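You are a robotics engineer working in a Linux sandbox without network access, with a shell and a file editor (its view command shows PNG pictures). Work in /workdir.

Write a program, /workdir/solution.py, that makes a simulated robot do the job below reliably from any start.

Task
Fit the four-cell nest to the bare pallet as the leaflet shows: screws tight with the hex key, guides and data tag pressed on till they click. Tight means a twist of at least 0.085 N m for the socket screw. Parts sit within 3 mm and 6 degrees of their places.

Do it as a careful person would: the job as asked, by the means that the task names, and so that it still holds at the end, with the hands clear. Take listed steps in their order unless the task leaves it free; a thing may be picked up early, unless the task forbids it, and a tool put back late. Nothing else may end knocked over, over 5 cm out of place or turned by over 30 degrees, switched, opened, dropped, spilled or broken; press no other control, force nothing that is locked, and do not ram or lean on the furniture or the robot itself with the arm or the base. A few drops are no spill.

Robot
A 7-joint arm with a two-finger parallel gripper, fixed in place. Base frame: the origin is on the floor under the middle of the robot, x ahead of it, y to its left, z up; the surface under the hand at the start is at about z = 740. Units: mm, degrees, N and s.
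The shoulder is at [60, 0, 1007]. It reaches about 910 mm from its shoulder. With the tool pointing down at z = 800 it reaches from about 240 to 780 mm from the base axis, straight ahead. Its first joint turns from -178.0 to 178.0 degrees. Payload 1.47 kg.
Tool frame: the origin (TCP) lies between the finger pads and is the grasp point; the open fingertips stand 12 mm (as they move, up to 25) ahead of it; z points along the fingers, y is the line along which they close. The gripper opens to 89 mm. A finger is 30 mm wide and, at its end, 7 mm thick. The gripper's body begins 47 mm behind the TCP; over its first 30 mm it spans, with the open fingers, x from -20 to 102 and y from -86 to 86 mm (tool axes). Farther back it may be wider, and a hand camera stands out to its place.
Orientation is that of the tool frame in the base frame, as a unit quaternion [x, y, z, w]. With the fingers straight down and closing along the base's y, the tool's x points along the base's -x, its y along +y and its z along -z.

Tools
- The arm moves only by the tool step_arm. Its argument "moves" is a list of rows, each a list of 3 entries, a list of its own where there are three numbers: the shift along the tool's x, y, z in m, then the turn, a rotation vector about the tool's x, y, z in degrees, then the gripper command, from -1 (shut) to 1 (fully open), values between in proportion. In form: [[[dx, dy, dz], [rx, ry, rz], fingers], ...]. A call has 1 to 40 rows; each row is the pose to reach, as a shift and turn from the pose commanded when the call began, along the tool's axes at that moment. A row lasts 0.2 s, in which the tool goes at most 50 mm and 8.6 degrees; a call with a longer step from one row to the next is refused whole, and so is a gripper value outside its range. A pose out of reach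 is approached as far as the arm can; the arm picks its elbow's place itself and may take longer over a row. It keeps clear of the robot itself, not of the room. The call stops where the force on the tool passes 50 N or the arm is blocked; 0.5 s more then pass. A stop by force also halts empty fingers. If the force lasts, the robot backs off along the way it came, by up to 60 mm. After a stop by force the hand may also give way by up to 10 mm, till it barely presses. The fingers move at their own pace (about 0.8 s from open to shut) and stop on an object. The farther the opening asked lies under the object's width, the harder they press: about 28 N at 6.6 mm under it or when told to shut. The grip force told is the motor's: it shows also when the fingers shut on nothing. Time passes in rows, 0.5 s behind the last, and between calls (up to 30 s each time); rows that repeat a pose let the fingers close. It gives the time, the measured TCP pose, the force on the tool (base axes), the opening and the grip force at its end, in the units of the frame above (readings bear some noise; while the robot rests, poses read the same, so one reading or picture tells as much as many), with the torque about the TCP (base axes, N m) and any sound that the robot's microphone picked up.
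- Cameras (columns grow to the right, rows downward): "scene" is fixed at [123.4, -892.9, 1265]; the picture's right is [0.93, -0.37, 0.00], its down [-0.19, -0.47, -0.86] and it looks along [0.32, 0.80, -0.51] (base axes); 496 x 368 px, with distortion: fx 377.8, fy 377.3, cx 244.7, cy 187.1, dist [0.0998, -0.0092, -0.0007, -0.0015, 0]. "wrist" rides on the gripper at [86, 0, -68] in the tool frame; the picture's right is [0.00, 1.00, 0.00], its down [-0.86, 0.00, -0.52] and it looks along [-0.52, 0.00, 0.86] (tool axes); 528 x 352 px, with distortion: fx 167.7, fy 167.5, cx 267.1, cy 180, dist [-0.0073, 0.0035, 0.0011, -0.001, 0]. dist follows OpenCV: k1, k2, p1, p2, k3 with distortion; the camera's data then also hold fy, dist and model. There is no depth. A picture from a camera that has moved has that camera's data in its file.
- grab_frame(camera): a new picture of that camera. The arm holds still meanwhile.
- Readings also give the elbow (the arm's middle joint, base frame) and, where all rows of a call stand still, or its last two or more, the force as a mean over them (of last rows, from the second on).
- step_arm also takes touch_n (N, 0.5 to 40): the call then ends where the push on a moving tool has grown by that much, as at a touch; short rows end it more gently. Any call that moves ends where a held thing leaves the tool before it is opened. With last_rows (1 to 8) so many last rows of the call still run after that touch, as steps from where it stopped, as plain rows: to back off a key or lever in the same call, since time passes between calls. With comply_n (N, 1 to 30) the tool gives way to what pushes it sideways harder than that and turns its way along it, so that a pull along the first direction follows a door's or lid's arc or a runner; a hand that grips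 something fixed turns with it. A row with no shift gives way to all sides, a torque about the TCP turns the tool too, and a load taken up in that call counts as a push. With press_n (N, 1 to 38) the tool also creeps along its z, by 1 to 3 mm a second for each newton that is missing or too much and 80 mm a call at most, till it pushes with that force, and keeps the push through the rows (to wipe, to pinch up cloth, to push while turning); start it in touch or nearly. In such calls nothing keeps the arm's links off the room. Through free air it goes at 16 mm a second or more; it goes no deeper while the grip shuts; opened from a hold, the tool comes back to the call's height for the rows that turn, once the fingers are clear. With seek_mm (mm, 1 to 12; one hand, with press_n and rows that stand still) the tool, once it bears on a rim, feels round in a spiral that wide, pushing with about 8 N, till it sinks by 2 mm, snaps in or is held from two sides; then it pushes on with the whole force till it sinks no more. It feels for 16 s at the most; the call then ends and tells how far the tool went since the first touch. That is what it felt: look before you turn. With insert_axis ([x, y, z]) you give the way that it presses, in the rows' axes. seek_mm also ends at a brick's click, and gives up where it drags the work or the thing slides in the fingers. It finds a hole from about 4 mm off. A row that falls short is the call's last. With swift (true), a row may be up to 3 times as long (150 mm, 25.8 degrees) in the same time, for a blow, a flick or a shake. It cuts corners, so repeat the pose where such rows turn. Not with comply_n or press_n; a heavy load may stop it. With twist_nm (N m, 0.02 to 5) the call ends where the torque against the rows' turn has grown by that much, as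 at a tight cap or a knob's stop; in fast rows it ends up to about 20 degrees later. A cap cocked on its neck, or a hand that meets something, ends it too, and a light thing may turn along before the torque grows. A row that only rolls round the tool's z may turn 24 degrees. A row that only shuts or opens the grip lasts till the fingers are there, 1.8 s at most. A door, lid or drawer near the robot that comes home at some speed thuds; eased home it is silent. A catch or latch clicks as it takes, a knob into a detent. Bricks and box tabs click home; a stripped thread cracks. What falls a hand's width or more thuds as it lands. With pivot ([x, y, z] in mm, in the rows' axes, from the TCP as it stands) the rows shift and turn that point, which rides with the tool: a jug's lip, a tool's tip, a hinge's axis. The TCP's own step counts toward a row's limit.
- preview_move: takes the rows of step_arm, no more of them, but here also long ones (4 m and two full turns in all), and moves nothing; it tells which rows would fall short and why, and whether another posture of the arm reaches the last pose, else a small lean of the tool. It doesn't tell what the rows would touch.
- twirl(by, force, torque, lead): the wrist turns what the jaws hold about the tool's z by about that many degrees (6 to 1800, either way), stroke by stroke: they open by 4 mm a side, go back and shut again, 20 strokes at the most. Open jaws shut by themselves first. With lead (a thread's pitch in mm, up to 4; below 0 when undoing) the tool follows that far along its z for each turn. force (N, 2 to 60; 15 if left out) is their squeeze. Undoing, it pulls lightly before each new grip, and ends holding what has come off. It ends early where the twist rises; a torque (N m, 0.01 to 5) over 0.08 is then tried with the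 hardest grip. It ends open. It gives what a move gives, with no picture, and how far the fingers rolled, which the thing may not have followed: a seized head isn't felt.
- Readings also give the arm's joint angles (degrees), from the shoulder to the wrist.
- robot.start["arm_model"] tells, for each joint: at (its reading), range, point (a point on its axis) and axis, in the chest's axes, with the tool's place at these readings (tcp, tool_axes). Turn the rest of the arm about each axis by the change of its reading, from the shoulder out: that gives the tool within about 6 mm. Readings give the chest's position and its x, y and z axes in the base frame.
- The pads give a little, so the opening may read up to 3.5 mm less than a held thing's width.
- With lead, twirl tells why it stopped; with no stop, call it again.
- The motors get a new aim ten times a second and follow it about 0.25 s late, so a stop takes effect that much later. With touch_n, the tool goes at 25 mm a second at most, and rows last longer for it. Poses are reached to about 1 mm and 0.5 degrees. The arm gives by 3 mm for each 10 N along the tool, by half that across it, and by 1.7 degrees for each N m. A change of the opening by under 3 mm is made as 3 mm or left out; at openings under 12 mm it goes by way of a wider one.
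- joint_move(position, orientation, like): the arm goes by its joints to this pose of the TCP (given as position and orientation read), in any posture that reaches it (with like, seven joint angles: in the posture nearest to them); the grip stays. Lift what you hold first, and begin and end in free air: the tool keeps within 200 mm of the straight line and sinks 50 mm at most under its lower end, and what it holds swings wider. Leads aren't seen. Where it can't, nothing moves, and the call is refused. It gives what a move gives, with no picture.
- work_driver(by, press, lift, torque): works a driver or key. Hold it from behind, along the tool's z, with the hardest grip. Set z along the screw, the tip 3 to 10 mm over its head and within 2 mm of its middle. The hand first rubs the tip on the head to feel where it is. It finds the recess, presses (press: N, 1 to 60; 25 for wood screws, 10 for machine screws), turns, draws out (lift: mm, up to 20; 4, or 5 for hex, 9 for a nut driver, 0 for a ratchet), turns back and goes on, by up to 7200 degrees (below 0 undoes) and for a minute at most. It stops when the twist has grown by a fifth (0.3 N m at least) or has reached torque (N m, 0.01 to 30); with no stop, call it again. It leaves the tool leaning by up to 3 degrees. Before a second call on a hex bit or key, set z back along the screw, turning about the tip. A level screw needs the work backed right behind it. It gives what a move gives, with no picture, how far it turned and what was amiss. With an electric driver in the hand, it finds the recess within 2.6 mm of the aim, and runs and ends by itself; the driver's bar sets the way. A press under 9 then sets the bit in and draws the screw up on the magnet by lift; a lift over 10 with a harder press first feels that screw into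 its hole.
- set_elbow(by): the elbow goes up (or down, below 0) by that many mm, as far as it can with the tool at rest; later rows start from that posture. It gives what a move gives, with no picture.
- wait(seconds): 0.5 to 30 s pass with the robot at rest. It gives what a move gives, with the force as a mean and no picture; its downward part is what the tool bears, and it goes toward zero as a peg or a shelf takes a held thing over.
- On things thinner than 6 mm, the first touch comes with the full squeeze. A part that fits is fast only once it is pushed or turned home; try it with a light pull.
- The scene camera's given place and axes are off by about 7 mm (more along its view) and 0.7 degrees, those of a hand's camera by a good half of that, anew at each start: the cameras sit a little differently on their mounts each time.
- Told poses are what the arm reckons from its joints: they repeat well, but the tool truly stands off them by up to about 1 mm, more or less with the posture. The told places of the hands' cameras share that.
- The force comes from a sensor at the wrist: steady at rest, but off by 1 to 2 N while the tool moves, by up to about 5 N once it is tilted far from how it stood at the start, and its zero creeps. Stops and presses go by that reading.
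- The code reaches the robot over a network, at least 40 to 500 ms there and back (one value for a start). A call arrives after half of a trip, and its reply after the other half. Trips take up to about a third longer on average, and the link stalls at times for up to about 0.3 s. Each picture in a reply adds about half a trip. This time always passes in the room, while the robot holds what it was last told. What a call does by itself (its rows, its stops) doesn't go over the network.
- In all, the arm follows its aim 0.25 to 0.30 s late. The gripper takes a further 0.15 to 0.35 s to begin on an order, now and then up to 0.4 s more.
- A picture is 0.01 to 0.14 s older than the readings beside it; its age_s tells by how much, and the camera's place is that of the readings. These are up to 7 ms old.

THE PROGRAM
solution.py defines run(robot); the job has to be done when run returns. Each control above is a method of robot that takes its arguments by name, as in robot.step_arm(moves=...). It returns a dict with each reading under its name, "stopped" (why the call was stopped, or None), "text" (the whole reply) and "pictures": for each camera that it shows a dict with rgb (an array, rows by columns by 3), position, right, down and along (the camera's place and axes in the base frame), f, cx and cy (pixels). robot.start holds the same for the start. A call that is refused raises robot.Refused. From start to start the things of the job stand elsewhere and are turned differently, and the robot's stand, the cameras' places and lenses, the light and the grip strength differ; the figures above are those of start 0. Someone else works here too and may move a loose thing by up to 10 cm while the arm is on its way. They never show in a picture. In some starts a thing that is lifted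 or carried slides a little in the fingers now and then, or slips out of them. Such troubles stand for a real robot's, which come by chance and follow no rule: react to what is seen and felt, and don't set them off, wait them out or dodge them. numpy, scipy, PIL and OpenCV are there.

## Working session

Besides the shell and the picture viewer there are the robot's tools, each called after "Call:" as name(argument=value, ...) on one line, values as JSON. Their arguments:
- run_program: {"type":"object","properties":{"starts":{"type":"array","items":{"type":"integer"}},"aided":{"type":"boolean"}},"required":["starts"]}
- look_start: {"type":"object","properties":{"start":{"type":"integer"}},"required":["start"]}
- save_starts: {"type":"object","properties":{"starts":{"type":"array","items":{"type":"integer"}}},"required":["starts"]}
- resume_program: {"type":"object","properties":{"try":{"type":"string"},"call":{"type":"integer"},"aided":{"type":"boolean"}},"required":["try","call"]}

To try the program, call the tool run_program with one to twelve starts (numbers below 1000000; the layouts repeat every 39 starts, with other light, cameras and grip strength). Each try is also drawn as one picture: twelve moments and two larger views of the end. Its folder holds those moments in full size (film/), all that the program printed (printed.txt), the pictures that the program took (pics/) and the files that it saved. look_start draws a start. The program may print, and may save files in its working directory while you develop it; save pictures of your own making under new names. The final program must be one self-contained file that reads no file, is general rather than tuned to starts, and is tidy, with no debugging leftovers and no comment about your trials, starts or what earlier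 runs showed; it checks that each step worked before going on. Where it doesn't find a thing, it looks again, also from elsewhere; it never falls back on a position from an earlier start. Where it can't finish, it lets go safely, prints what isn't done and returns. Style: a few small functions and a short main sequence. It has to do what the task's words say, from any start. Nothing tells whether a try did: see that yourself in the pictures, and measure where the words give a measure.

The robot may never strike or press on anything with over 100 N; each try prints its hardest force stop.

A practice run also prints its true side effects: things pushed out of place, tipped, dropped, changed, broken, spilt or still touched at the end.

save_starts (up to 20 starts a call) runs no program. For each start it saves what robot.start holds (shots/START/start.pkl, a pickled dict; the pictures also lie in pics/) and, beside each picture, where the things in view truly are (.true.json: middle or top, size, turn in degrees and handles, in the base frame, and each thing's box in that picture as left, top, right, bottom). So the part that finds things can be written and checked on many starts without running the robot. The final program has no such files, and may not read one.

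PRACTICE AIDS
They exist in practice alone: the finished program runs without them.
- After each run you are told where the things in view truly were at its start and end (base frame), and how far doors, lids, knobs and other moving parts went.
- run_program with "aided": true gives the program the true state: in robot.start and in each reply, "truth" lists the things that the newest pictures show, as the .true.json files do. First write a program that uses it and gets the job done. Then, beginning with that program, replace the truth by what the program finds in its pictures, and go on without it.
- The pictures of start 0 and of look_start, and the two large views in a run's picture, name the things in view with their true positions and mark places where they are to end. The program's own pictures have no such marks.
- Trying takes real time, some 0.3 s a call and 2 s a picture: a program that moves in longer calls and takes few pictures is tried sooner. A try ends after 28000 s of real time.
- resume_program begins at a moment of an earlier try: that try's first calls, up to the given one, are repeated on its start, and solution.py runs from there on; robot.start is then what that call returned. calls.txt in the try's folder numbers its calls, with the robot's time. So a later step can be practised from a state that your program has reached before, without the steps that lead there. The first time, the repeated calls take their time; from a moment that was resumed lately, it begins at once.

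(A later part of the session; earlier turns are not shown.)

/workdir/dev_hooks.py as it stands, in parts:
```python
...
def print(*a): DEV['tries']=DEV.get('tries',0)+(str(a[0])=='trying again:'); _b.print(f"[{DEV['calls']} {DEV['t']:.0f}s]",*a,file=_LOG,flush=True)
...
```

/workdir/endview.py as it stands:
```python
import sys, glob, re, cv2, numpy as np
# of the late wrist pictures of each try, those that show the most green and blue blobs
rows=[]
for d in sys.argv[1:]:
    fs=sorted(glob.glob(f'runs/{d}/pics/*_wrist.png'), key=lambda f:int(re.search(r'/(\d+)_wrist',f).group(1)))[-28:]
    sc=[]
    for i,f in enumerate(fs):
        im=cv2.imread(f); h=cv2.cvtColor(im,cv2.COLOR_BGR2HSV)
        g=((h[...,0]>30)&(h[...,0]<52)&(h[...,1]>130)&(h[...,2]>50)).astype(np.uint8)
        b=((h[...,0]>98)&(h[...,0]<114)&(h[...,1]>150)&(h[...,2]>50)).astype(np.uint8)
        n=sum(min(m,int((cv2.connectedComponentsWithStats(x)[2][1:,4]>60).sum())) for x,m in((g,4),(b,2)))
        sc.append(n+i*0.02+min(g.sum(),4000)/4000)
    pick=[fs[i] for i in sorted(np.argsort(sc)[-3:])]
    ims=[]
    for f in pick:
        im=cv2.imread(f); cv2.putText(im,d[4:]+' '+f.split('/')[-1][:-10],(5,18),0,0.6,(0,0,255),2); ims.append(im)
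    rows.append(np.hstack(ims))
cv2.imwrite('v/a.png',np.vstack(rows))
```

View /workdir/v/a.png

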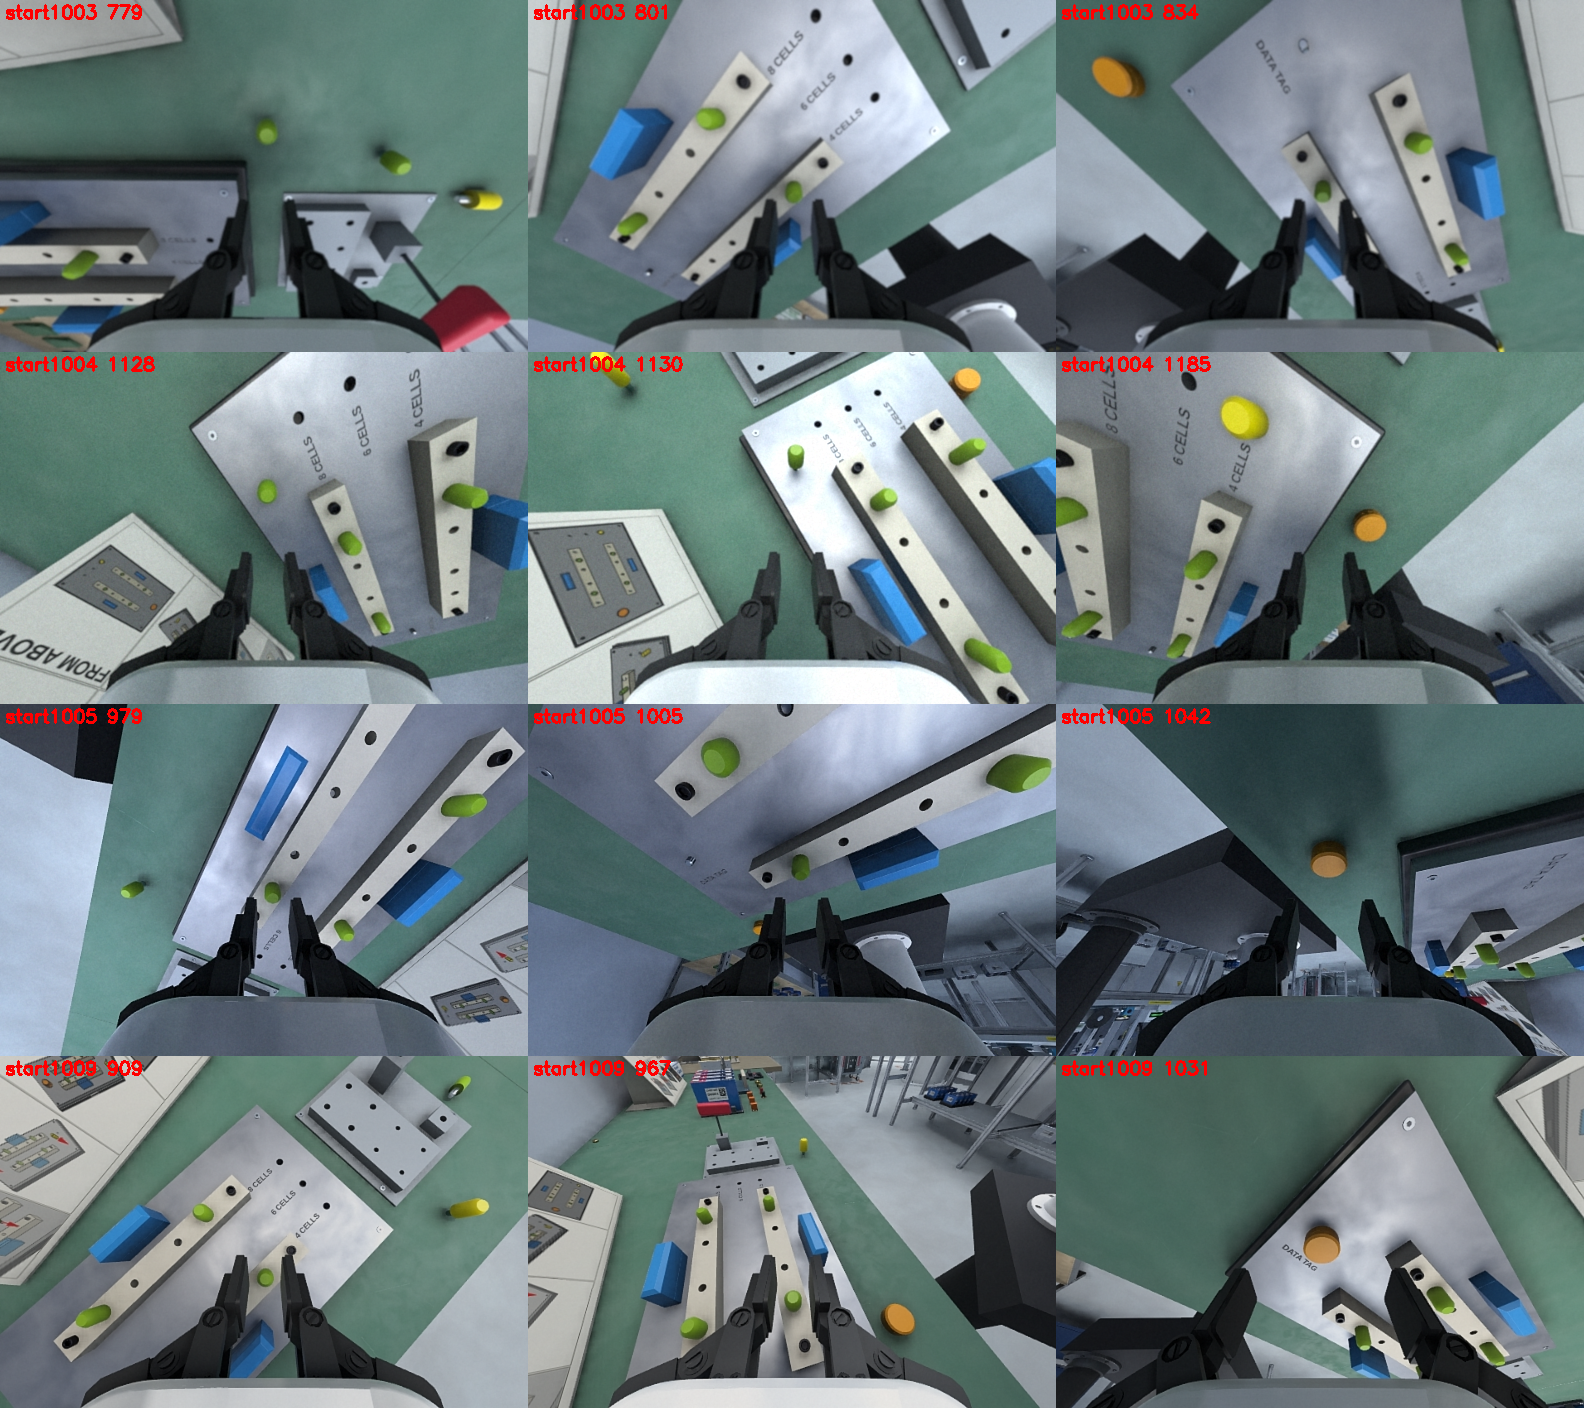

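Call:
run_program(starts=[1012,1013,1014,1015,1016,1017,1018,1019,1020,1021,1022,1023], aided=false)

```text
start 1012: the program ran to its end; ended at 1983 s after 1159 calls; force stops 0; side effects: none; picture: runs/048_start1012/film.png
truly, at the start (base frame, mm): nest rail middle [452.0, 527.0, 751.0], turned 0.0 degrees; stop post middle [326.0, 196.0, 756.0], turned 157.0 degrees; stop post middle [598.0, -126.0, 756.0], turned 154.0 degrees; nest rail middle [463.0, 647.0, 751.0], turned 35.0 degrees; stop post middle [660.0, 36.0, 756.0], turned -141.0 degrees; stop post middle [624.0, -211.0, 756.0], turned -94.0 degrees; coding peg middle [278.0, 198.0, 759.0], turned 111.0 degrees; side guide middle [308.0, -66.0, 749.0], turned 86.0 degrees; side guide middle [320.0, 49.0, 749.0], turned -60.0 degrees; socket screw middle [491.0, -11.0, 748.0], turned -6.0 degrees; data tag middle [301.0, 424.0, 748.0], turned -148.0 degrees
truly, at the end (base frame, mm): nest rail middle [537.0, 255.0, 781.0], turned -90.0 degrees; stop post middle [447.0, 326.0, 796.0], turned 127.0 degrees; stop post middle [447.0, 185.0, 796.0], turned -132.0 degrees; nest rail middle [447.0, 255.0, 781.0], turned -90.0 degrees; stop post middle [537.0, 184.0, 796.0], turned -100.0 degrees; stop post middle [537.0, 327.0, 796.0], turned -81.0 degrees; coding peg middle [452.0, 75.0, 777.0], turned 121.0 degrees; side guide middle [579.0, 255.0, 790.0], turned 90.0 degrees; socket screw middle [447.0, 147.0, 781.0], turned 45.0 degrees; side guide middle [406.0, 255.0, 790.0], turned 90.0 degrees; socket screw middle [447.0, 363.0, 781.0], turned -88.0 degrees; data tag middle [492.0, 435.0, 778.0], turned -164.0 degrees; hex key middle [523.0, -134.0, 796.0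], turned 180.0 degrees; bare pallet middle [492.0, 255.0, 761.0], turned -90.0 degrees; prismatic cell middle [532.0, -458.0, 793.0], turned -90.0 degrees; leaflet middle [794.0, 322.0, 873.0], turned -83.0 degrees
trying again: it slipped out of the fingers
trying again: it slipped out of the fingers
trying again: the rail seems to have moved
trying again: the rail seems to have moved
trying again: it slipped out of the fingers
trying again: it slipped out of the fingers
trying again: the key has shifted in the fingers
trying again: the key has shifted in the fingers
trying again: the key has shifted in the fingers
trying again: the side guide seems to have moved
trying again: it slipped out of the fingers
trying again: the side guide does not go in
the nest is fitted

start 1013: the program ran to its end; ended at 1383 s after 738 calls; force stops 0; side effects: none; picture: runs/048_start1013/film.png
truly, at the start (base frame, mm): nest rail middle [502.0, 323.0, 751.0], turned 2.0 degrees; stop post middle [598.0, -198.0, 756.0], turned -136.0 degrees; stop post middle [334.0, -36.0, 756.0], turned 9.0 degrees; nest rail middle [490.0, 417.0, 751.0], turned -5.0 degrees; stop post middle [722.0, -225.0, 756.0], turned 162.0 degrees; stop post middle [418.0, -200.0, 748.0], turned 174.0 degrees; coding peg middle [593.0, -440.0, 759.0], turned 96.0 degrees; side guide middle [312.0, 258.0, 749.0], turned -113.0 degrees; socket screw middle [586.0, -274.0, 746.0], turned 24.0 degrees; socket screw middle [402.0, -424.0, 744.0], turned -106.0 degrees; side guide middle [302.0, -175.0, 749.0], turned 9.0 degrees; socket screw middle [334.0, -355.0, 744.0], turned -128.0 degrees; socket screw middle [464.0, -315.0, 748.0], turned 96.0 degrees; data tag middle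 [307.0, 29.0, 748.0], turned -45.0 degrees; bare pallet middle [492.0, 55.0, 761.0], turned -90.0 degrees; hex key middle [522.0, -335.0, 796.0], turned 0.0 degrees
truly, at the end (base frame, mm): nest rail middle [447.0, 55.0, 781.0], turned -90.0 degrees; stop post middle [538.0, -16.0, 796.0], turned -109.0 degrees; stop post middle [448.0, -16.0, 796.0], turned 40.0 degrees; nest rail middle [537.0, 55.0, 781.0], turned -90.0 degrees; stop post middle [537.0, 126.0, 796.0], turned -127.0 degrees; stop post middle [447.0, 126.0, 796.0], turned -56.0 degrees; coding peg middle [452.0, -125.0, 777.0], turned 163.0 degrees; side guide middle [579.0, 55.0, 790.0], turned 90.0 degrees; socket screw middle [447.0, -53.0, 781.0], turned 137.0 degrees; side guide middle [406.0, 55.0, 790.0], turned -90.0 degrees; socket screw middle [537.0, -53.0, 781.0], turned 32.0 degrees; data tag middle [492.0, 235.0, 778.0], turned -8.0 degrees; hex key middle [523.0, -335.0, 796.0], turned 0.0 degrees; prismatic cell middle [532.0, -658.0, 793.0], turned -90.0 degrees; bridge busbar middle [407.0, -665.0, 750.0], turned -94.0 degrees; prismatic cell middle [532.0, -716.0, 793.0], turned -90.0 degrees
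the nest is fitted

start 1014: the program ran to its end; ended at 1661 s after 951 calls; force stops 0; side effects: none; picture: runs/048_start1014/film.png
truly, at the start (base frame, mm): nest rail middle [519.0, 174.0, 751.0], turned 4.0 degrees; stop post middle [311.0, -234.0, 756.0], turned 119.0 degrees; stop post middle [311.0, -291.0, 756.0], turned -89.0 degrees; nest rail middle [511.0, 317.0, 751.0], turned -4.0 degrees; stop post middle [657.0, -139.0, 756.0], turned 44.0 degrees; stop post middle [457.0, -456.0, 760.0], turned -85.0 degrees; coding peg middle [340.0, -381.0, 759.0], turned -109.0 degrees; side guide middle [317.0, 158.0, 749.0], turned -61.0 degrees; socket screw middle [729.0, -316.0, 744.0], turned 1.0 degrees; socket screw middle [492.0, -517.0, 748.0], turned -168.0 degrees; side guide middle [310.0, -96.0, 749.0], turned 179.0 degrees; socket screw middle [314.0, -510.0, 744.0], turned -126.0 degrees; socket screw middle [312.0, -329.0, 744.0], turned 171.0 degrees; data tag middle [321.0, 8.0, 748.0], turned 53.0 degrees; bare pallet middle [492.0, -95.0, 761.0], turned -90.0 degrees; leaflet middle [797.0, -40.0, 873.0], turned -93.0 degrees
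truly, at the end (base frame, mm): nest rail middle [447.0, -95.0, 781.0], turned -90.0 degrees; stop post middle [447.0, -23.0, 796.0], turned 124.0 degrees; stop post middle [537.0, -23.0, 796.0], turned -67.0 degrees; nest rail middle [537.0, -95.0, 781.0], turned -90.0 degrees; stop post middle [538.0, -165.0, 796.0], turned 62.0 degrees; stop post middle [447.0, -166.0, 796.0], turned -28.0 degrees; coding peg middle [452.0, -275.0, 777.0], turned -82.0 degrees; side guide middle [406.0, -95.0, 790.0], turned -90.0 degrees; socket screw middle [447.0, -203.0, 781.0], turned 76.0 degrees; side guide middle [579.0, -95.0, 790.0], turned 90.0 degrees; socket screw middle [537.0, -203.0, 781.0], turned 64.0 degrees; data tag middle [492.0, 85.0, 778.0], turned 103.0 degrees; hex key middle [523.0, -485.0, 796.0], turned 0.0 degrees; prismatic cell middle [532.0, -808.0, 793.0], turned -90.0 degrees; bridge busbar middle [407.0, -815.0, 750.0], turned -94.0 degrees; prismatic cell middle [532.0, -866.0, 793.0], turned -90.0 degrees
trying again: the key has shifted in the fingers
trying again: the key has shifted in the fingers
trying again: the key has shifted in the fingers
trying again: it slipped out of the fingers
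the nest is fitted

start 1015: the program ran to its end; ended at 1939 s after 981 calls; force stops 0; side effects: none; picture: runs/048_start1015/film.png
truly, at the start (base frame, mm): nest rail middle [642.0, 224.0, 751.0], turned -1.0 degrees; stop post middle [671.0, -503.0, 756.0], turned -169.0 degrees; stop post middle [486.0, -459.0, 760.0], turned -46.0 degrees; nest rail middle [584.0, 364.0, 751.0], turned -145.0 degrees; stop post middle [353.0, -328.0, 756.0], turned 156.0 degrees; stop post middle [418.0, -393.0, 756.0], turned 53.0 degrees; coding peg middle [654.0, -338.0, 759.0], turned -78.0 degrees; side guide middle [343.0, -401.0, 749.0], turned 137.0 degrees; socket screw middle [733.0, -418.0, 744.0], turned -86.0 degrees; socket screw middle [317.0, -219.0, 744.0], turned 144.0 degrees; side guide middle [358.0, -262.0, 749.0], turned 77.0 degrees; socket screw middle [429.0, -489.0, 744.0], turned -93.0 degrees; socket screw middle [587.0, -477.0, 746.0], turned -39.0 degrees; data tag middle [343.0, -154.0, 748.0], turned -37.0 degrees; bare pallet middle [542.0, -45.0, 761.0], turned -90.0 degrees
truly, at the end (base frame, mm): nest rail middle [587.0, -45.0, 781.0], turned -90.0 degrees; stop post middle [497.0, 26.0, 796.0], turned -65.0 degrees; stop post middle [587.0, 26.0, 796.0], turned 51.0 degrees; nest rail middle [497.0, -45.0, 781.0], turned 90.0 degrees; stop post middle [588.0, -116.0, 796.0], turned -162.0 degrees; stop post middle [498.0, -116.0, 796.0], turned 111.0 degrees; coding peg middle [502.0, -225.0, 777.0], turned -113.0 degrees; side guide middle [629.0, -45.0, 790.0], turned -90.0 degrees; side guide middle [456.0, -45.0, 790.0], turned -90.0 degrees; socket screw middle [587.0, -153.0, 781.0],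 turned 47.0 degrees; data tag middle [542.0, 135.0, 778.0], turned -44.0 degrees; hex key middle [571.0, -435.0, 796.0], turned 0.0 degrees; bare pallet middle [542.0, -45.0, 761.0], turned -90.0 degrees; leaflet middle [800.0, -168.0, 873.0], turned -93.0 degrees; prismatic cell middle [582.0, -758.0, 793.0], turned -90.0 degrees; bridge busbar middle [457.0, -765.0, 750.0], turned -94.0 degrees
trying again: it slipped out of the fingers
trying again: it slipped out of the fingers
trying again: the key has shifted in the fingers
trying again: the side guide does not go in
the nest is fitted

start 1016: the program ran to its end; ended at 1508 s after 791 calls; force stops 0; side effects: none; picture: runs/048_start1016/film.png
truly, at the start (base frame, mm): nest rail middle [583.0, 312.0, 751.0], turned 0.0 degrees; stop post middle [515.0, -485.0, 756.0], turned -8.0 degrees; stop post middle [681.0, -325.0, 756.0], turned 43.0 degrees; nest rail middle [611.0, 403.0, 751.0], turned -165.0 degrees; stop post middle [348.0, -250.0, 756.0], turned -64.0 degrees; stop post middle [299.0, -220.0, 756.0], turned 30.0 degrees; coding peg middle [263.0, -151.0, 759.0], turned 161.0 degrees; side guide middle [329.0, 324.0, 749.0], turned -152.0 degrees; socket screw middle [637.0, -336.0, 744.0], turned 0.0 degrees; socket screw middle [533.0, -454.0, 744.0], turned -80.0 degrees; side guide middle [289.0, -58.0, 749.0], turned -81.0 degrees; socket screw middle [577.0, -248.0, 744.0], turned -95.0 degrees; socket screw middle [581.0, -357.0, 746.0], turned -29.0 degrees; data tag middle [324.0, 123.0, 748.0], turned 114.0 degrees; hex key middle [522.0, -385.0, 796.0], turned 0.0 degrees
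truly, at the end (base frame, mm): nest rail middle [537.0, 5.0, 781.0], turned -90.0 degrees; stop post middle [537.0, 76.0, 796.0], turned 93.0 degrees; stop post middle [447.0, -66.0, 796.0], turned 130.0 degrees; nest rail middle [447.0, 5.0, 781.0], turned 90.0 degrees; stop post middle [537.0, -66.0, 796.0], turned -34.0 degrees; stop post middle [448.0, 76.0, 796.0], turned 14.0 degrees; coding peg middle [452.0, -175.0, 777.0], turned 124.0 degrees; side guide middle [579.0, 5.0, 790.0], turned -90.0 degrees; side guide middle [406.0, 5.0, 790.0], turned -90.0 degrees; data tag middle [492.0, 185.0, 778.0], turned 147.0 degrees; hex key middle [521.0, -385.0, 796.0], turned 0.0 degrees; bare pallet middle [492.0, 5.0, 761.0], turned -90.0 degrees; leaflet middle [803.0, -46.0, 873.0], turned -86.0 degrees; prismatic cell middle [532.0, -708.0, 793.0], turned -90.0 degrees; bridge busbar middle [407.0, -715.0, 750.0], turned -94.0 degrees
trying again: the key has shifted in the fingers
the nest is fitted

start 1017: the program ran to its end; ended at 2011 s after 916 calls; force stops 0; side effects: none; picture: runs/048_start1017/film.png
truly, at the start (base frame, mm): nest rail middle [460.0, 291.0, 751.0], turned 3.0 degrees; stop post middle [299.0, -349.0, 756.0], turned -141.0 degrees; stop post middle [643.0, -241.0, 756.0], turned 94.0 degrees; nest rail middle [530.0, 350.0, 751.0], turned 0.0 degrees; stop post middle [464.0, -245.0, 756.0], turned 123.0 degrees; stop post middle [635.0, -295.0, 756.0], turned 15.0 degrees; coding peg middle [314.0, -159.0, 759.0], turned 134.0 degrees; side guide middle [316.0, 210.0, 749.0], turned 52.0 degrees; socket screw middle [298.0, -214.0, 744.0], turned -103.0 degrees; socket screw middle [582.0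, -331.0, 746.0], turned 45.0 degrees; side guide middle [314.0, 45.0, 749.0], turned 99.0 degrees; socket screw middle [380.0, -301.0, 746.0], turned -171.0 degrees; socket screw middle [589.0, -457.0, 744.0], turned -59.0 degrees; data tag middle [287.0, 121.0, 748.0], turned -127.0 degrees; bare pallet middle [492.0, 5.0, 761.0], turned -90.0 degrees; hex key middle [522.0, -385.0, 796.0], turned 0.0 degrees
truly, at the end (base frame, mm): nest rail middle [447.0, 5.0, 781.0], turned -90.0 degrees; stop post middle [447.0, -66.0, 796.0], turned -50.0 degrees; stop post middle [537.0, 77.0, 796.0], turned 89.0 degrees; nest rail middle [537.0, 5.0, 781.0], turned -90.0 degrees; stop post middle [537.0, -66.0, 796.0], turned 165.0 degrees; stop post middle [447.0, 76.0, 796.0], turned -4.0 degrees; coding peg middle [453.0, -175.0, 777.0], turned 174.0 degrees; side guide middle [579.0, 5.0, 790.0], turned -90.0 degrees; socket screw middle [447.0, -103.0, 781.0], turned 29.0 degrees; side guide middle [406.0, 5.0, 790.0], turned -90.0 degrees; data tag middle [492.0, 185.0, 778.0], turned 169.0 degrees; hex key middle [521.0, -384.0, 796.0], turned 0.0 degrees; leaflet middle [777.0, -54.0, 873.0], turned -93.0 degrees; bare pallet middle [492.0, 5.0, 761.0], turned -90.0 degrees; prismatic cell middle [532.0, -708.0, 793.0], turned -90.0 degrees
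trying again: the key has shifted in the fingers
trying again: the key has shifted in the fingers
trying again: the key has shifted in the fingers
the nest is fitted

start 1018: the program ran to its end; ended at 1421 s after 812 calls; force stops 0; side effects: none; picture: runs/048_start1018/film.png
truly, at the start (base frame, mm): nest rail middle [106.0, 660.0, 751.0], turned 46.0 degrees; stop post middle [396.0, 172.0, 756.0], turned 43.0 degrees; stop post middle [389.0, 212.0, 756.0], turned -145.0 degrees; nest rail middle [37.0, 747.0, 751.0], turned 27.0 degrees; stop post middle [432.0, 114.0, 756.0], turned -80.0 degrees; stop post middle [470.0, 87.0, 756.0], turned 43.0 degrees; coding peg middle [711.0, 198.0, 759.0], turned 126.0 degrees; side guide middle [142.0, 460.0, 749.0], turned 0.0 degrees; socket screw middle [455.0, 140.0, 744.0], turned -138.0 degrees; socket screw middle [459.0, 240.0, 746.0], turned 59.0 degrees; side guide middle [299.0, 273.0, 749.0], turned 71.0 degrees; socket screw middle [551.0, 192.0, 748.0], turned 43.0 degrees; socket screw middle [754.0, 379.0, 744.0], turned -67.0 degrees; data tag middle [52.0, 501.0, 748.0], turned 146.0 degrees; hex key middle [641.0, 238.0, 796.0], turned 45.0 degrees; bare pallet middle [344.0, 493.0, 761.0], turned -45.0 degrees
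truly, at the end (base frame, mm): nest rail middle [376.0, 525.0, 781.0], turned -45.0 degrees; stop post middle [262.0, 511.0, 796.0], turned 59.0 degrees; stop post middle [326.0, 575.0, 796.0], turned -54.0 degrees; nest rail middle [312.0, 461.0, 781.0], turned -45.0 degrees; stop post middle [362.0, 411.0, 796.0], turned -70.0 degrees; stop post middle [426.0, 475.0, 796.0], turned 42.0 degrees; coding peg middle [443.0, 337.0, 777.0], turned -174.0 degrees; side guide middle [406.0, 554.0, 790.0], turned 135.0 degrees; socket screw middle [389.0, 385.0, 781.0], turned 88.0 degrees; side guide middle [283.0, 432.0, 790.0], turned 135.0 degrees; socket screw middle [453.0, 448.0, 781.0], turned 64.0 degrees; data tag middle [217.0, 620.0, 778.0], turned 111.0 degrees; hex key middle [642.0, 239.0, 796.0], turned 45.0 degrees; prismatic cell middle [877.0, 17.0, 793.0], turned -45.0 degrees; bridge busbar middle [793.0, -76.0, 750.0], turned -49.0 degrees; prismatic cell middle [918.0, -24.0, 793.0], turned -45.0 degrees
trying again: it slipped out of the fingers
trying again: it slipped out of the fingers
trying again: the key has shifted in the fingers
the nest is fitted

start 1019: the program ran to its end; ended at 1588 s after 773 calls; force stops 0; side effects: none; picture: runs/048_start1019/film.png
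truly, at the start (base frame, mm): nest rail middle [509.0, 320.0, 751.0], turned -4.0 degrees; stop post middle [603.0, -209.0, 756.0], turned -103.0 degrees; stop post middle [272.0, -198.0, 756.0], turned 6.0 degrees; nest rail middle [474.0, 432.0, 751.0], turned 28.0 degrees; stop post middle [336.0, -247.0, 760.0], turned 165.0 degrees; stop post middle [283.0, -137.0, 756.0], turned 175.0 degrees; coding peg middle [247.0, 60.0, 759.0], turned -5.0 degrees; side guide middle [269.0, 266.0, 749.0], turned 119.0 degrees; socket screw middle [282.0, -235.0, 744.0], turned 123.0 degrees; socket screw middle [534.0, -246.0, 746.0], turned 102.0 degrees; side guide middle [228.0, -16.0, 749.0], turned -118.0 degrees; socket screw middle [466.0, -383.0, 746.0], turned -36.0 degrees; socket screw middle [670.0, -226.0, 744.0], turned -8.0 degrees; data tag middle [201.0, -97.0, 748.0], turned 53.0 degrees; bare pallet middle [442.0, 55.0, 761.0], turned -90.0 degrees
truly, at the end (base frame, mm): nest rail middle [487.0, 55.0, 781.0], turned -90.0 degrees; stop post middle [487.0, -16.0, 796.0], turned -105.0 degrees; stop post middle [397.0, -16.0, 796.0], turned 10.0 degrees; nest rail middle [397.0, 55.0, 781.0], turned -90.0 degrees; stop post middle [487.0, 126.0, 796.0], turned -101.0 degrees; stop post middle [397.0, 126.0, 796.0], turned 165.0 degrees; coding peg middle [402.0, -125.0, 777.0], turned -5.0 degrees; side guide middle [356.0, 55.0, 790.0], turned -90.0 degrees; socket screw middle [487.0, 163.0, 781.0], turned 45.0 degrees; side guide middle [529.0, 55.0, 790.0], turned -90.0 degrees; socket screw middle [397.0, 163.0, 781.0], turned 78.0 degrees; socket screw middle [397.0, -53.0, 781.0], turned 79.0 degrees; data tag middle [442.0, 235.0,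 778.0], turned 33.0 degrees; hex key middle [472.0, -335.0, 796.0], turned 0.0 degrees; bare pallet middle [442.0, 55.0, 761.0], turned -90.0 degrees; leaflet middle [733.0, 24.0, 873.0], turned -91.0 degrees
the nest is fitted

start 1020: the program ran to its end; ended at 1908 s after 923 calls; force stops 0; side effects: none; picture: runs/048_start1020/film.png
truly, at the start (base frame, mm): nest rail middle [142.0, 550.0, 751.0], turned 43.0 degrees; stop post middle [447.0, 68.0, 756.0], turned 150.0 degrees; stop post middle [490.0, 53.0, 756.0], turned -170.0 degrees; nest rail middle [148.0, 712.0, 751.0], turned -113.0 degrees; stop post middle [546.0, 458.0, 756.0], turned -28.0 degrees; stop post middle [717.0, 53.0, 756.0], turned -167.0 degrees; coding peg middle [506.0, -30.0, 759.0], turned 175.0 degrees; side guide middle [202.0, 318.0, 749.0], turned -45.0 degrees; socket screw middle [384.0, 105.0, 744.0], turned -132.0 degrees; socket screw middle [544.0, 208.0, 744.0], turned -98.0 degrees; side guide middle [347.0, 176.0, 749.0], turned 122.0 degrees; socket screw middle [468.0, -2.0, 744.0], turned -144.0 degrees; socket screw middle [601.0, 17.0, 748.0], turned 132.0 degrees; data tag middle [105.0, 398.0, 748.0], turned -28.0 degrees; hex key middle [677.0, 132.0, 796.0], turned 45.0 degrees; bare pallet middle [380.0, 387.0, 761.0], turned -45.0 degrees
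truly, at the end (base frame, mm): nest rail middle [411.0, 419.0, 781.0], turned -45.0 degrees; stop post middle [462.0, 369.0, 796.0], turned 148.0 degrees; stop post middle [361.0, 470.0, 796.0], turned -80.0 degrees; nest rail middle [348.0, 355.0, 781.0], turned 135.0 degrees; stop post middle [298.0, 406.0, 796.0], turned -60.0 degrees; stop post middle [398.0, 305.0, 796.0], turned -77.0 degrees; coding peg middle [479.0, 232.0, 777.0], turned -133.0 degrees; side guide middle [319.0, 326.0, 790.0], turned 135.0 degrees; side guide middle [441.0, 448.0, 790.0], turned 135.0 degrees; socket screw middle [488.0, 342.0, 781.0], turned -98.0 degrees; data tag middle [253.0, 514.0, 778.0], turned -78.0 degrees; hex key middle [677.0, 133.0, 796.0], turned 45.0 degrees; bare pallet middle [380.0, 387.0, 761.0], turned -45.0 degrees; prismatic cell middle [912.0, -89.0, 793.0], turned -45.0 degrees; bridge busbar middle [829.0, -182.0, 750.0], turned -49.0 degrees
trying again: the key has shifted in the fingers
trying again: the key has shifted in the fingers
trying again: the key has shifted in the fingers
trying again: the data tag seems to have moved
the nest is fitted

start 1021: the program ran to its end; ended at 1434 s after 828 calls; force stops 0; side effects: none; picture: runs/048_start1021/film.png
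truly, at the start (base frame, mm): nest rail middle [213.0, 598.0, 751.0], turned 47.0 degrees; stop post middle [499.0, 2.0, 756.0], turned 180.0 degrees; stop post middle [495.0, 485.0, 756.0], turned -65.0 degrees; nest rail middle [87.0, 605.0, 751.0], turned -153.0 degrees; stop post middle [741.0, 247.0, 756.0], turned 116.0 degrees; stop post middle [380.0, 146.0, 756.0], turned -143.0 degrees; coding peg middle [518.0, -36.0, 759.0], turned -54.0 degrees; side guide middle [301.0, 234.0, 749.0], turned 133.0 degrees; socket screw middle [792.0, 199.0, 744.0], turned 91.0 degrees; socket screw middle [492.0, 58.0, 744.0], turned 171.0 degrees; side guide middle [406.0, 81.0, 749.0], turned 149.0 degrees; socket screw middle [349.0, 188.0, 744.0], turned -43.0 degrees; socket screw middle [654.0, -10.0, 744.0], turned -124.0 degrees; data tag middle [218.0, 319.0, 748.0], turned 78.0 degrees; hex key middle [677.0, 132.0, 796.0], turned 45.0 degrees; bare pallet middle [380.0, 387.0, 761.0], turned -45.0 degrees
truly, at the end (base frame, mm): nest rail middle [348.0, 355.0, 781.0], turned -45.0 degrees; stop post middle [462.0, 369.0, 796.0], turned -169.0 degrees; nest rail middle [412.0, 419.0, 781.0], turned 135.0 degrees; stop post middle [298.0, 405.0, 796.0], turned 117.0 degrees; stop post middle [399.0, 305.0, 796.0], turned -100.0 degrees; coding peg middle [479.0, 232.0, 777.0], turned -53.0 degrees; side guide middle [319.0, 326.0, 790.0], turned 135.0 degrees; socket screw middle [488.0, 342.0, 781.0], turned 52.0 degrees; side guide middle [441.0, 448.0, 790.0], turned 135.0 degrees; socket screw middle [424.0, 279.0, 781.0], turned 94.0 degrees; data tag middle [253.0, 514.0, 778.0], turned 124.0 degrees; hex key middle [678.0, 133.0, 796.0],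 turned 45.0 degrees; prismatic cell middle [912.0, -89.0, 793.0], turned -45.0 degrees; bridge busbar middle [829.0, -182.0, 750.0], turned -49.0 degrees; prismatic cell middle [953.0, -130.0, 793.0], turned -45.0 degrees; bridge busbar middle [889.0, -243.0, 750.0], turned -46.0 degrees
trying again: the key has shifted in the fingers
trying again: it slipped out of the fingers
the nest is fitted

start 1022: the program ran to its end; ended at 1525 s after 877 calls; force stops 0; side effects: none; picture: runs/048_start1022/film.png
truly, at the start (base frame, mm): nest rail middle [203.0, 573.0, 751.0], turned 47.0 degrees; stop post middle [793.0, 354.0, 756.0], turned 45.0 degrees; stop post middle [475.0, 128.0, 756.0], turned 88.0 degrees; nest rail middle [122.0, 663.0, 751.0], turned -150.0 degrees; stop post middle [720.0, 52.0, 760.0], turned 35.0 degrees; stop post middle [380.0, 201.0, 756.0], turned -8.0 degrees; coding peg middle [448.0, 158.0, 759.0], turned -42.0 degrees; side guide middle [332.0, 250.0, 749.0], turned 158.0 degrees; socket screw middle [520.0, 94.0, 744.0], turned -178.0 degrees; socket screw middle [771.0, 62.0, 744.0], turned -89.0 degrees; side guide middle [571.0, 24.0, 749.0], turned -140.0 degrees; socket screw middle [614.0, 438.0, 744.0], turned 16.0 degrees; socket screw middle [695.0, 89.0, 748.0], turned -54.0 degrees; data tag middle [256.0, 317.0, 748.0], turned 100.0 degrees; hex key middle [747.0, 132.0, 796.0], turned 45.0 degrees; bare pallet middle [450.0, 387.0, 761.0], turned -45.0 degrees
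truly, at the end (base frame, mm): nest rail middle [419.0, 355.0, 781.0], turned -45.0 degrees; stop post middle [369.0, 406.0, 796.0], turned 102.0 degrees; stop post middle [432.0, 469.0, 796.0], turned 88.0 degrees; nest rail middle [483.0, 419.0, 781.0], turned 135.0 degrees; stop post middle [533.0, 368.0, 796.0], turned 44.0 degrees; stop post middle [468.0, 305.0, 796.0], turned -30.0 degrees; coding peg middle [550.0, 231.0, 777.0], turned -15.0 degrees; side guide middle [389.0, 326.0, 790.0], turned 135.0 degrees; socket screw middle [559.0, 342.0, 781.0], turned 20.0 degrees; side guide middle [512.0, 448.0, 790.0], turned -45.0 degrees; socket screw middle [495.0, 279.0, 781.0], turned 91.0 degrees; data tag middle [323.0, 514.0, 778.0], turned 136.0 degrees; hex key middle [746.0, 132.0, 796.0], turned 45.0 degrees; prismatic cell middle [983.0, -89.0, 793.0], turned -45.0 degrees; bridge busbar middle [899.0, -182.0, 750.0], turned -49.0 degrees; bare pallet middle [450.0, 387.0, 761.0], turned -45.0 degrees
trying again: the rail seems to have moved
trying again: it slipped out of the fingers
trying again: it slipped out of the fingers
trying again: the key has shifted in the fingers
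trying again: the side guide does not go in
the nest is fitted

start 1023: the program ran to its end; ended at 1829 s after 1037 calls; force stops 0; side effects: none; picture: runs/048_start1023/film.png
truly, at the start (base frame, mm): nest rail middle [101.0, 523.0, 751.0], turned -138.0 degrees; stop post middle [639.0, 337.0, 756.0], turned -91.0 degrees; stop post middle [661.0, -10.0, 748.0], turned 44.0 degrees; nest rail middle [136.0, 728.0, 751.0], turned 9.0 degrees; stop post middle [420.0, 90.0, 756.0], turned 127.0 degrees; stop post middle [743.0, 150.0, 756.0], turned 114.0 degrees; coding peg middle [777.0, 176.0, 759.0], turned -67.0 degrees; side guide middle [291.0, 231.0, 760.0], turned -66.0 degrees; socket screw middle [665.0, 276.0, 744.0], turned -29.0 degrees; socket screw middle [492.0, 37.0, 744.0], turned -42.0 degrees; side guide middle [353.0, 144.0, 749.0], turned 38.0 degrees; socket screw middle [442.0, 58.0, 744.0], turned 178.0 degrees; socket screw middle [594.0, 92.0, 748.0], turned 144.0 degrees; data tag middle [163.0, 359.0, 748.0], turned -64.0 degrees; hex key middle [677.0, 132.0, 796.0], turned 45.0 degrees; bare pallet middle [380.0, 387.0, 761.0], turned -45.0 degrees
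truly, at the end (base frame, mm): nest rail middle [412.0, 419.0, 781.0], turned 135.0 degrees; stop post middle [462.0, 369.0, 796.0], turned -96.0 degrees; stop post middle [297.0, 405.0, 796.0], turned 101.0 degrees; nest rail middle [348.0, 355.0, 781.0], turned -45.0 degrees; stop post middle [362.0, 469.0, 796.0], turned 162.0 degrees; stop post middle [398.0, 304.0, 796.0], turned 179.0 degrees; coding peg middle [479.0, 232.0, 777.0], turned -100.0 degrees; side guide middle [441.0, 448.0, 790.0], turned -45.0 degrees; side guide middle [319.0, 326.0, 790.0], turned 135.0 degrees; data tag middle [253.0, 514.0, 778.0], turned -31.0 degrees; hex key middle [677.0, 132.0, 796.0], turned 45.0 degrees; bare pallet middle [380.0, 387.0, 761.0], turned -45.0 degrees; leaflet middle [649.0, 556.0, 873.0], turned -48.0 degrees; prismatic cell middle [912.0, -89.0, 793.0], turned -45.0 degrees
trying again: the screw seems to have moved
trying again: the key has shifted in the fingers
trying again: the key has shifted in the fingers
trying again: the key has shifted in the fingers
trying again: the key has shifted in the fingers
trying again: the key has shifted in the fingers
trying again: the key has shifted in the fingers
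the nest is fitted
```

```bash
cd /workdir && python3 -c "
import cv2
print(cv2.imread('runs/048_start1021/film.png').shape, cv2.imread('runs/048_start1021/film/'+sorted(__import__('os').listdir('runs/048_start1021/film'))[-1]).shape)
" && python3 endview.py 048_start1021 048_start1016 048_start1023 048_start1012
```

```text
(1000, 1280, 3) (400, 640, 3)
```

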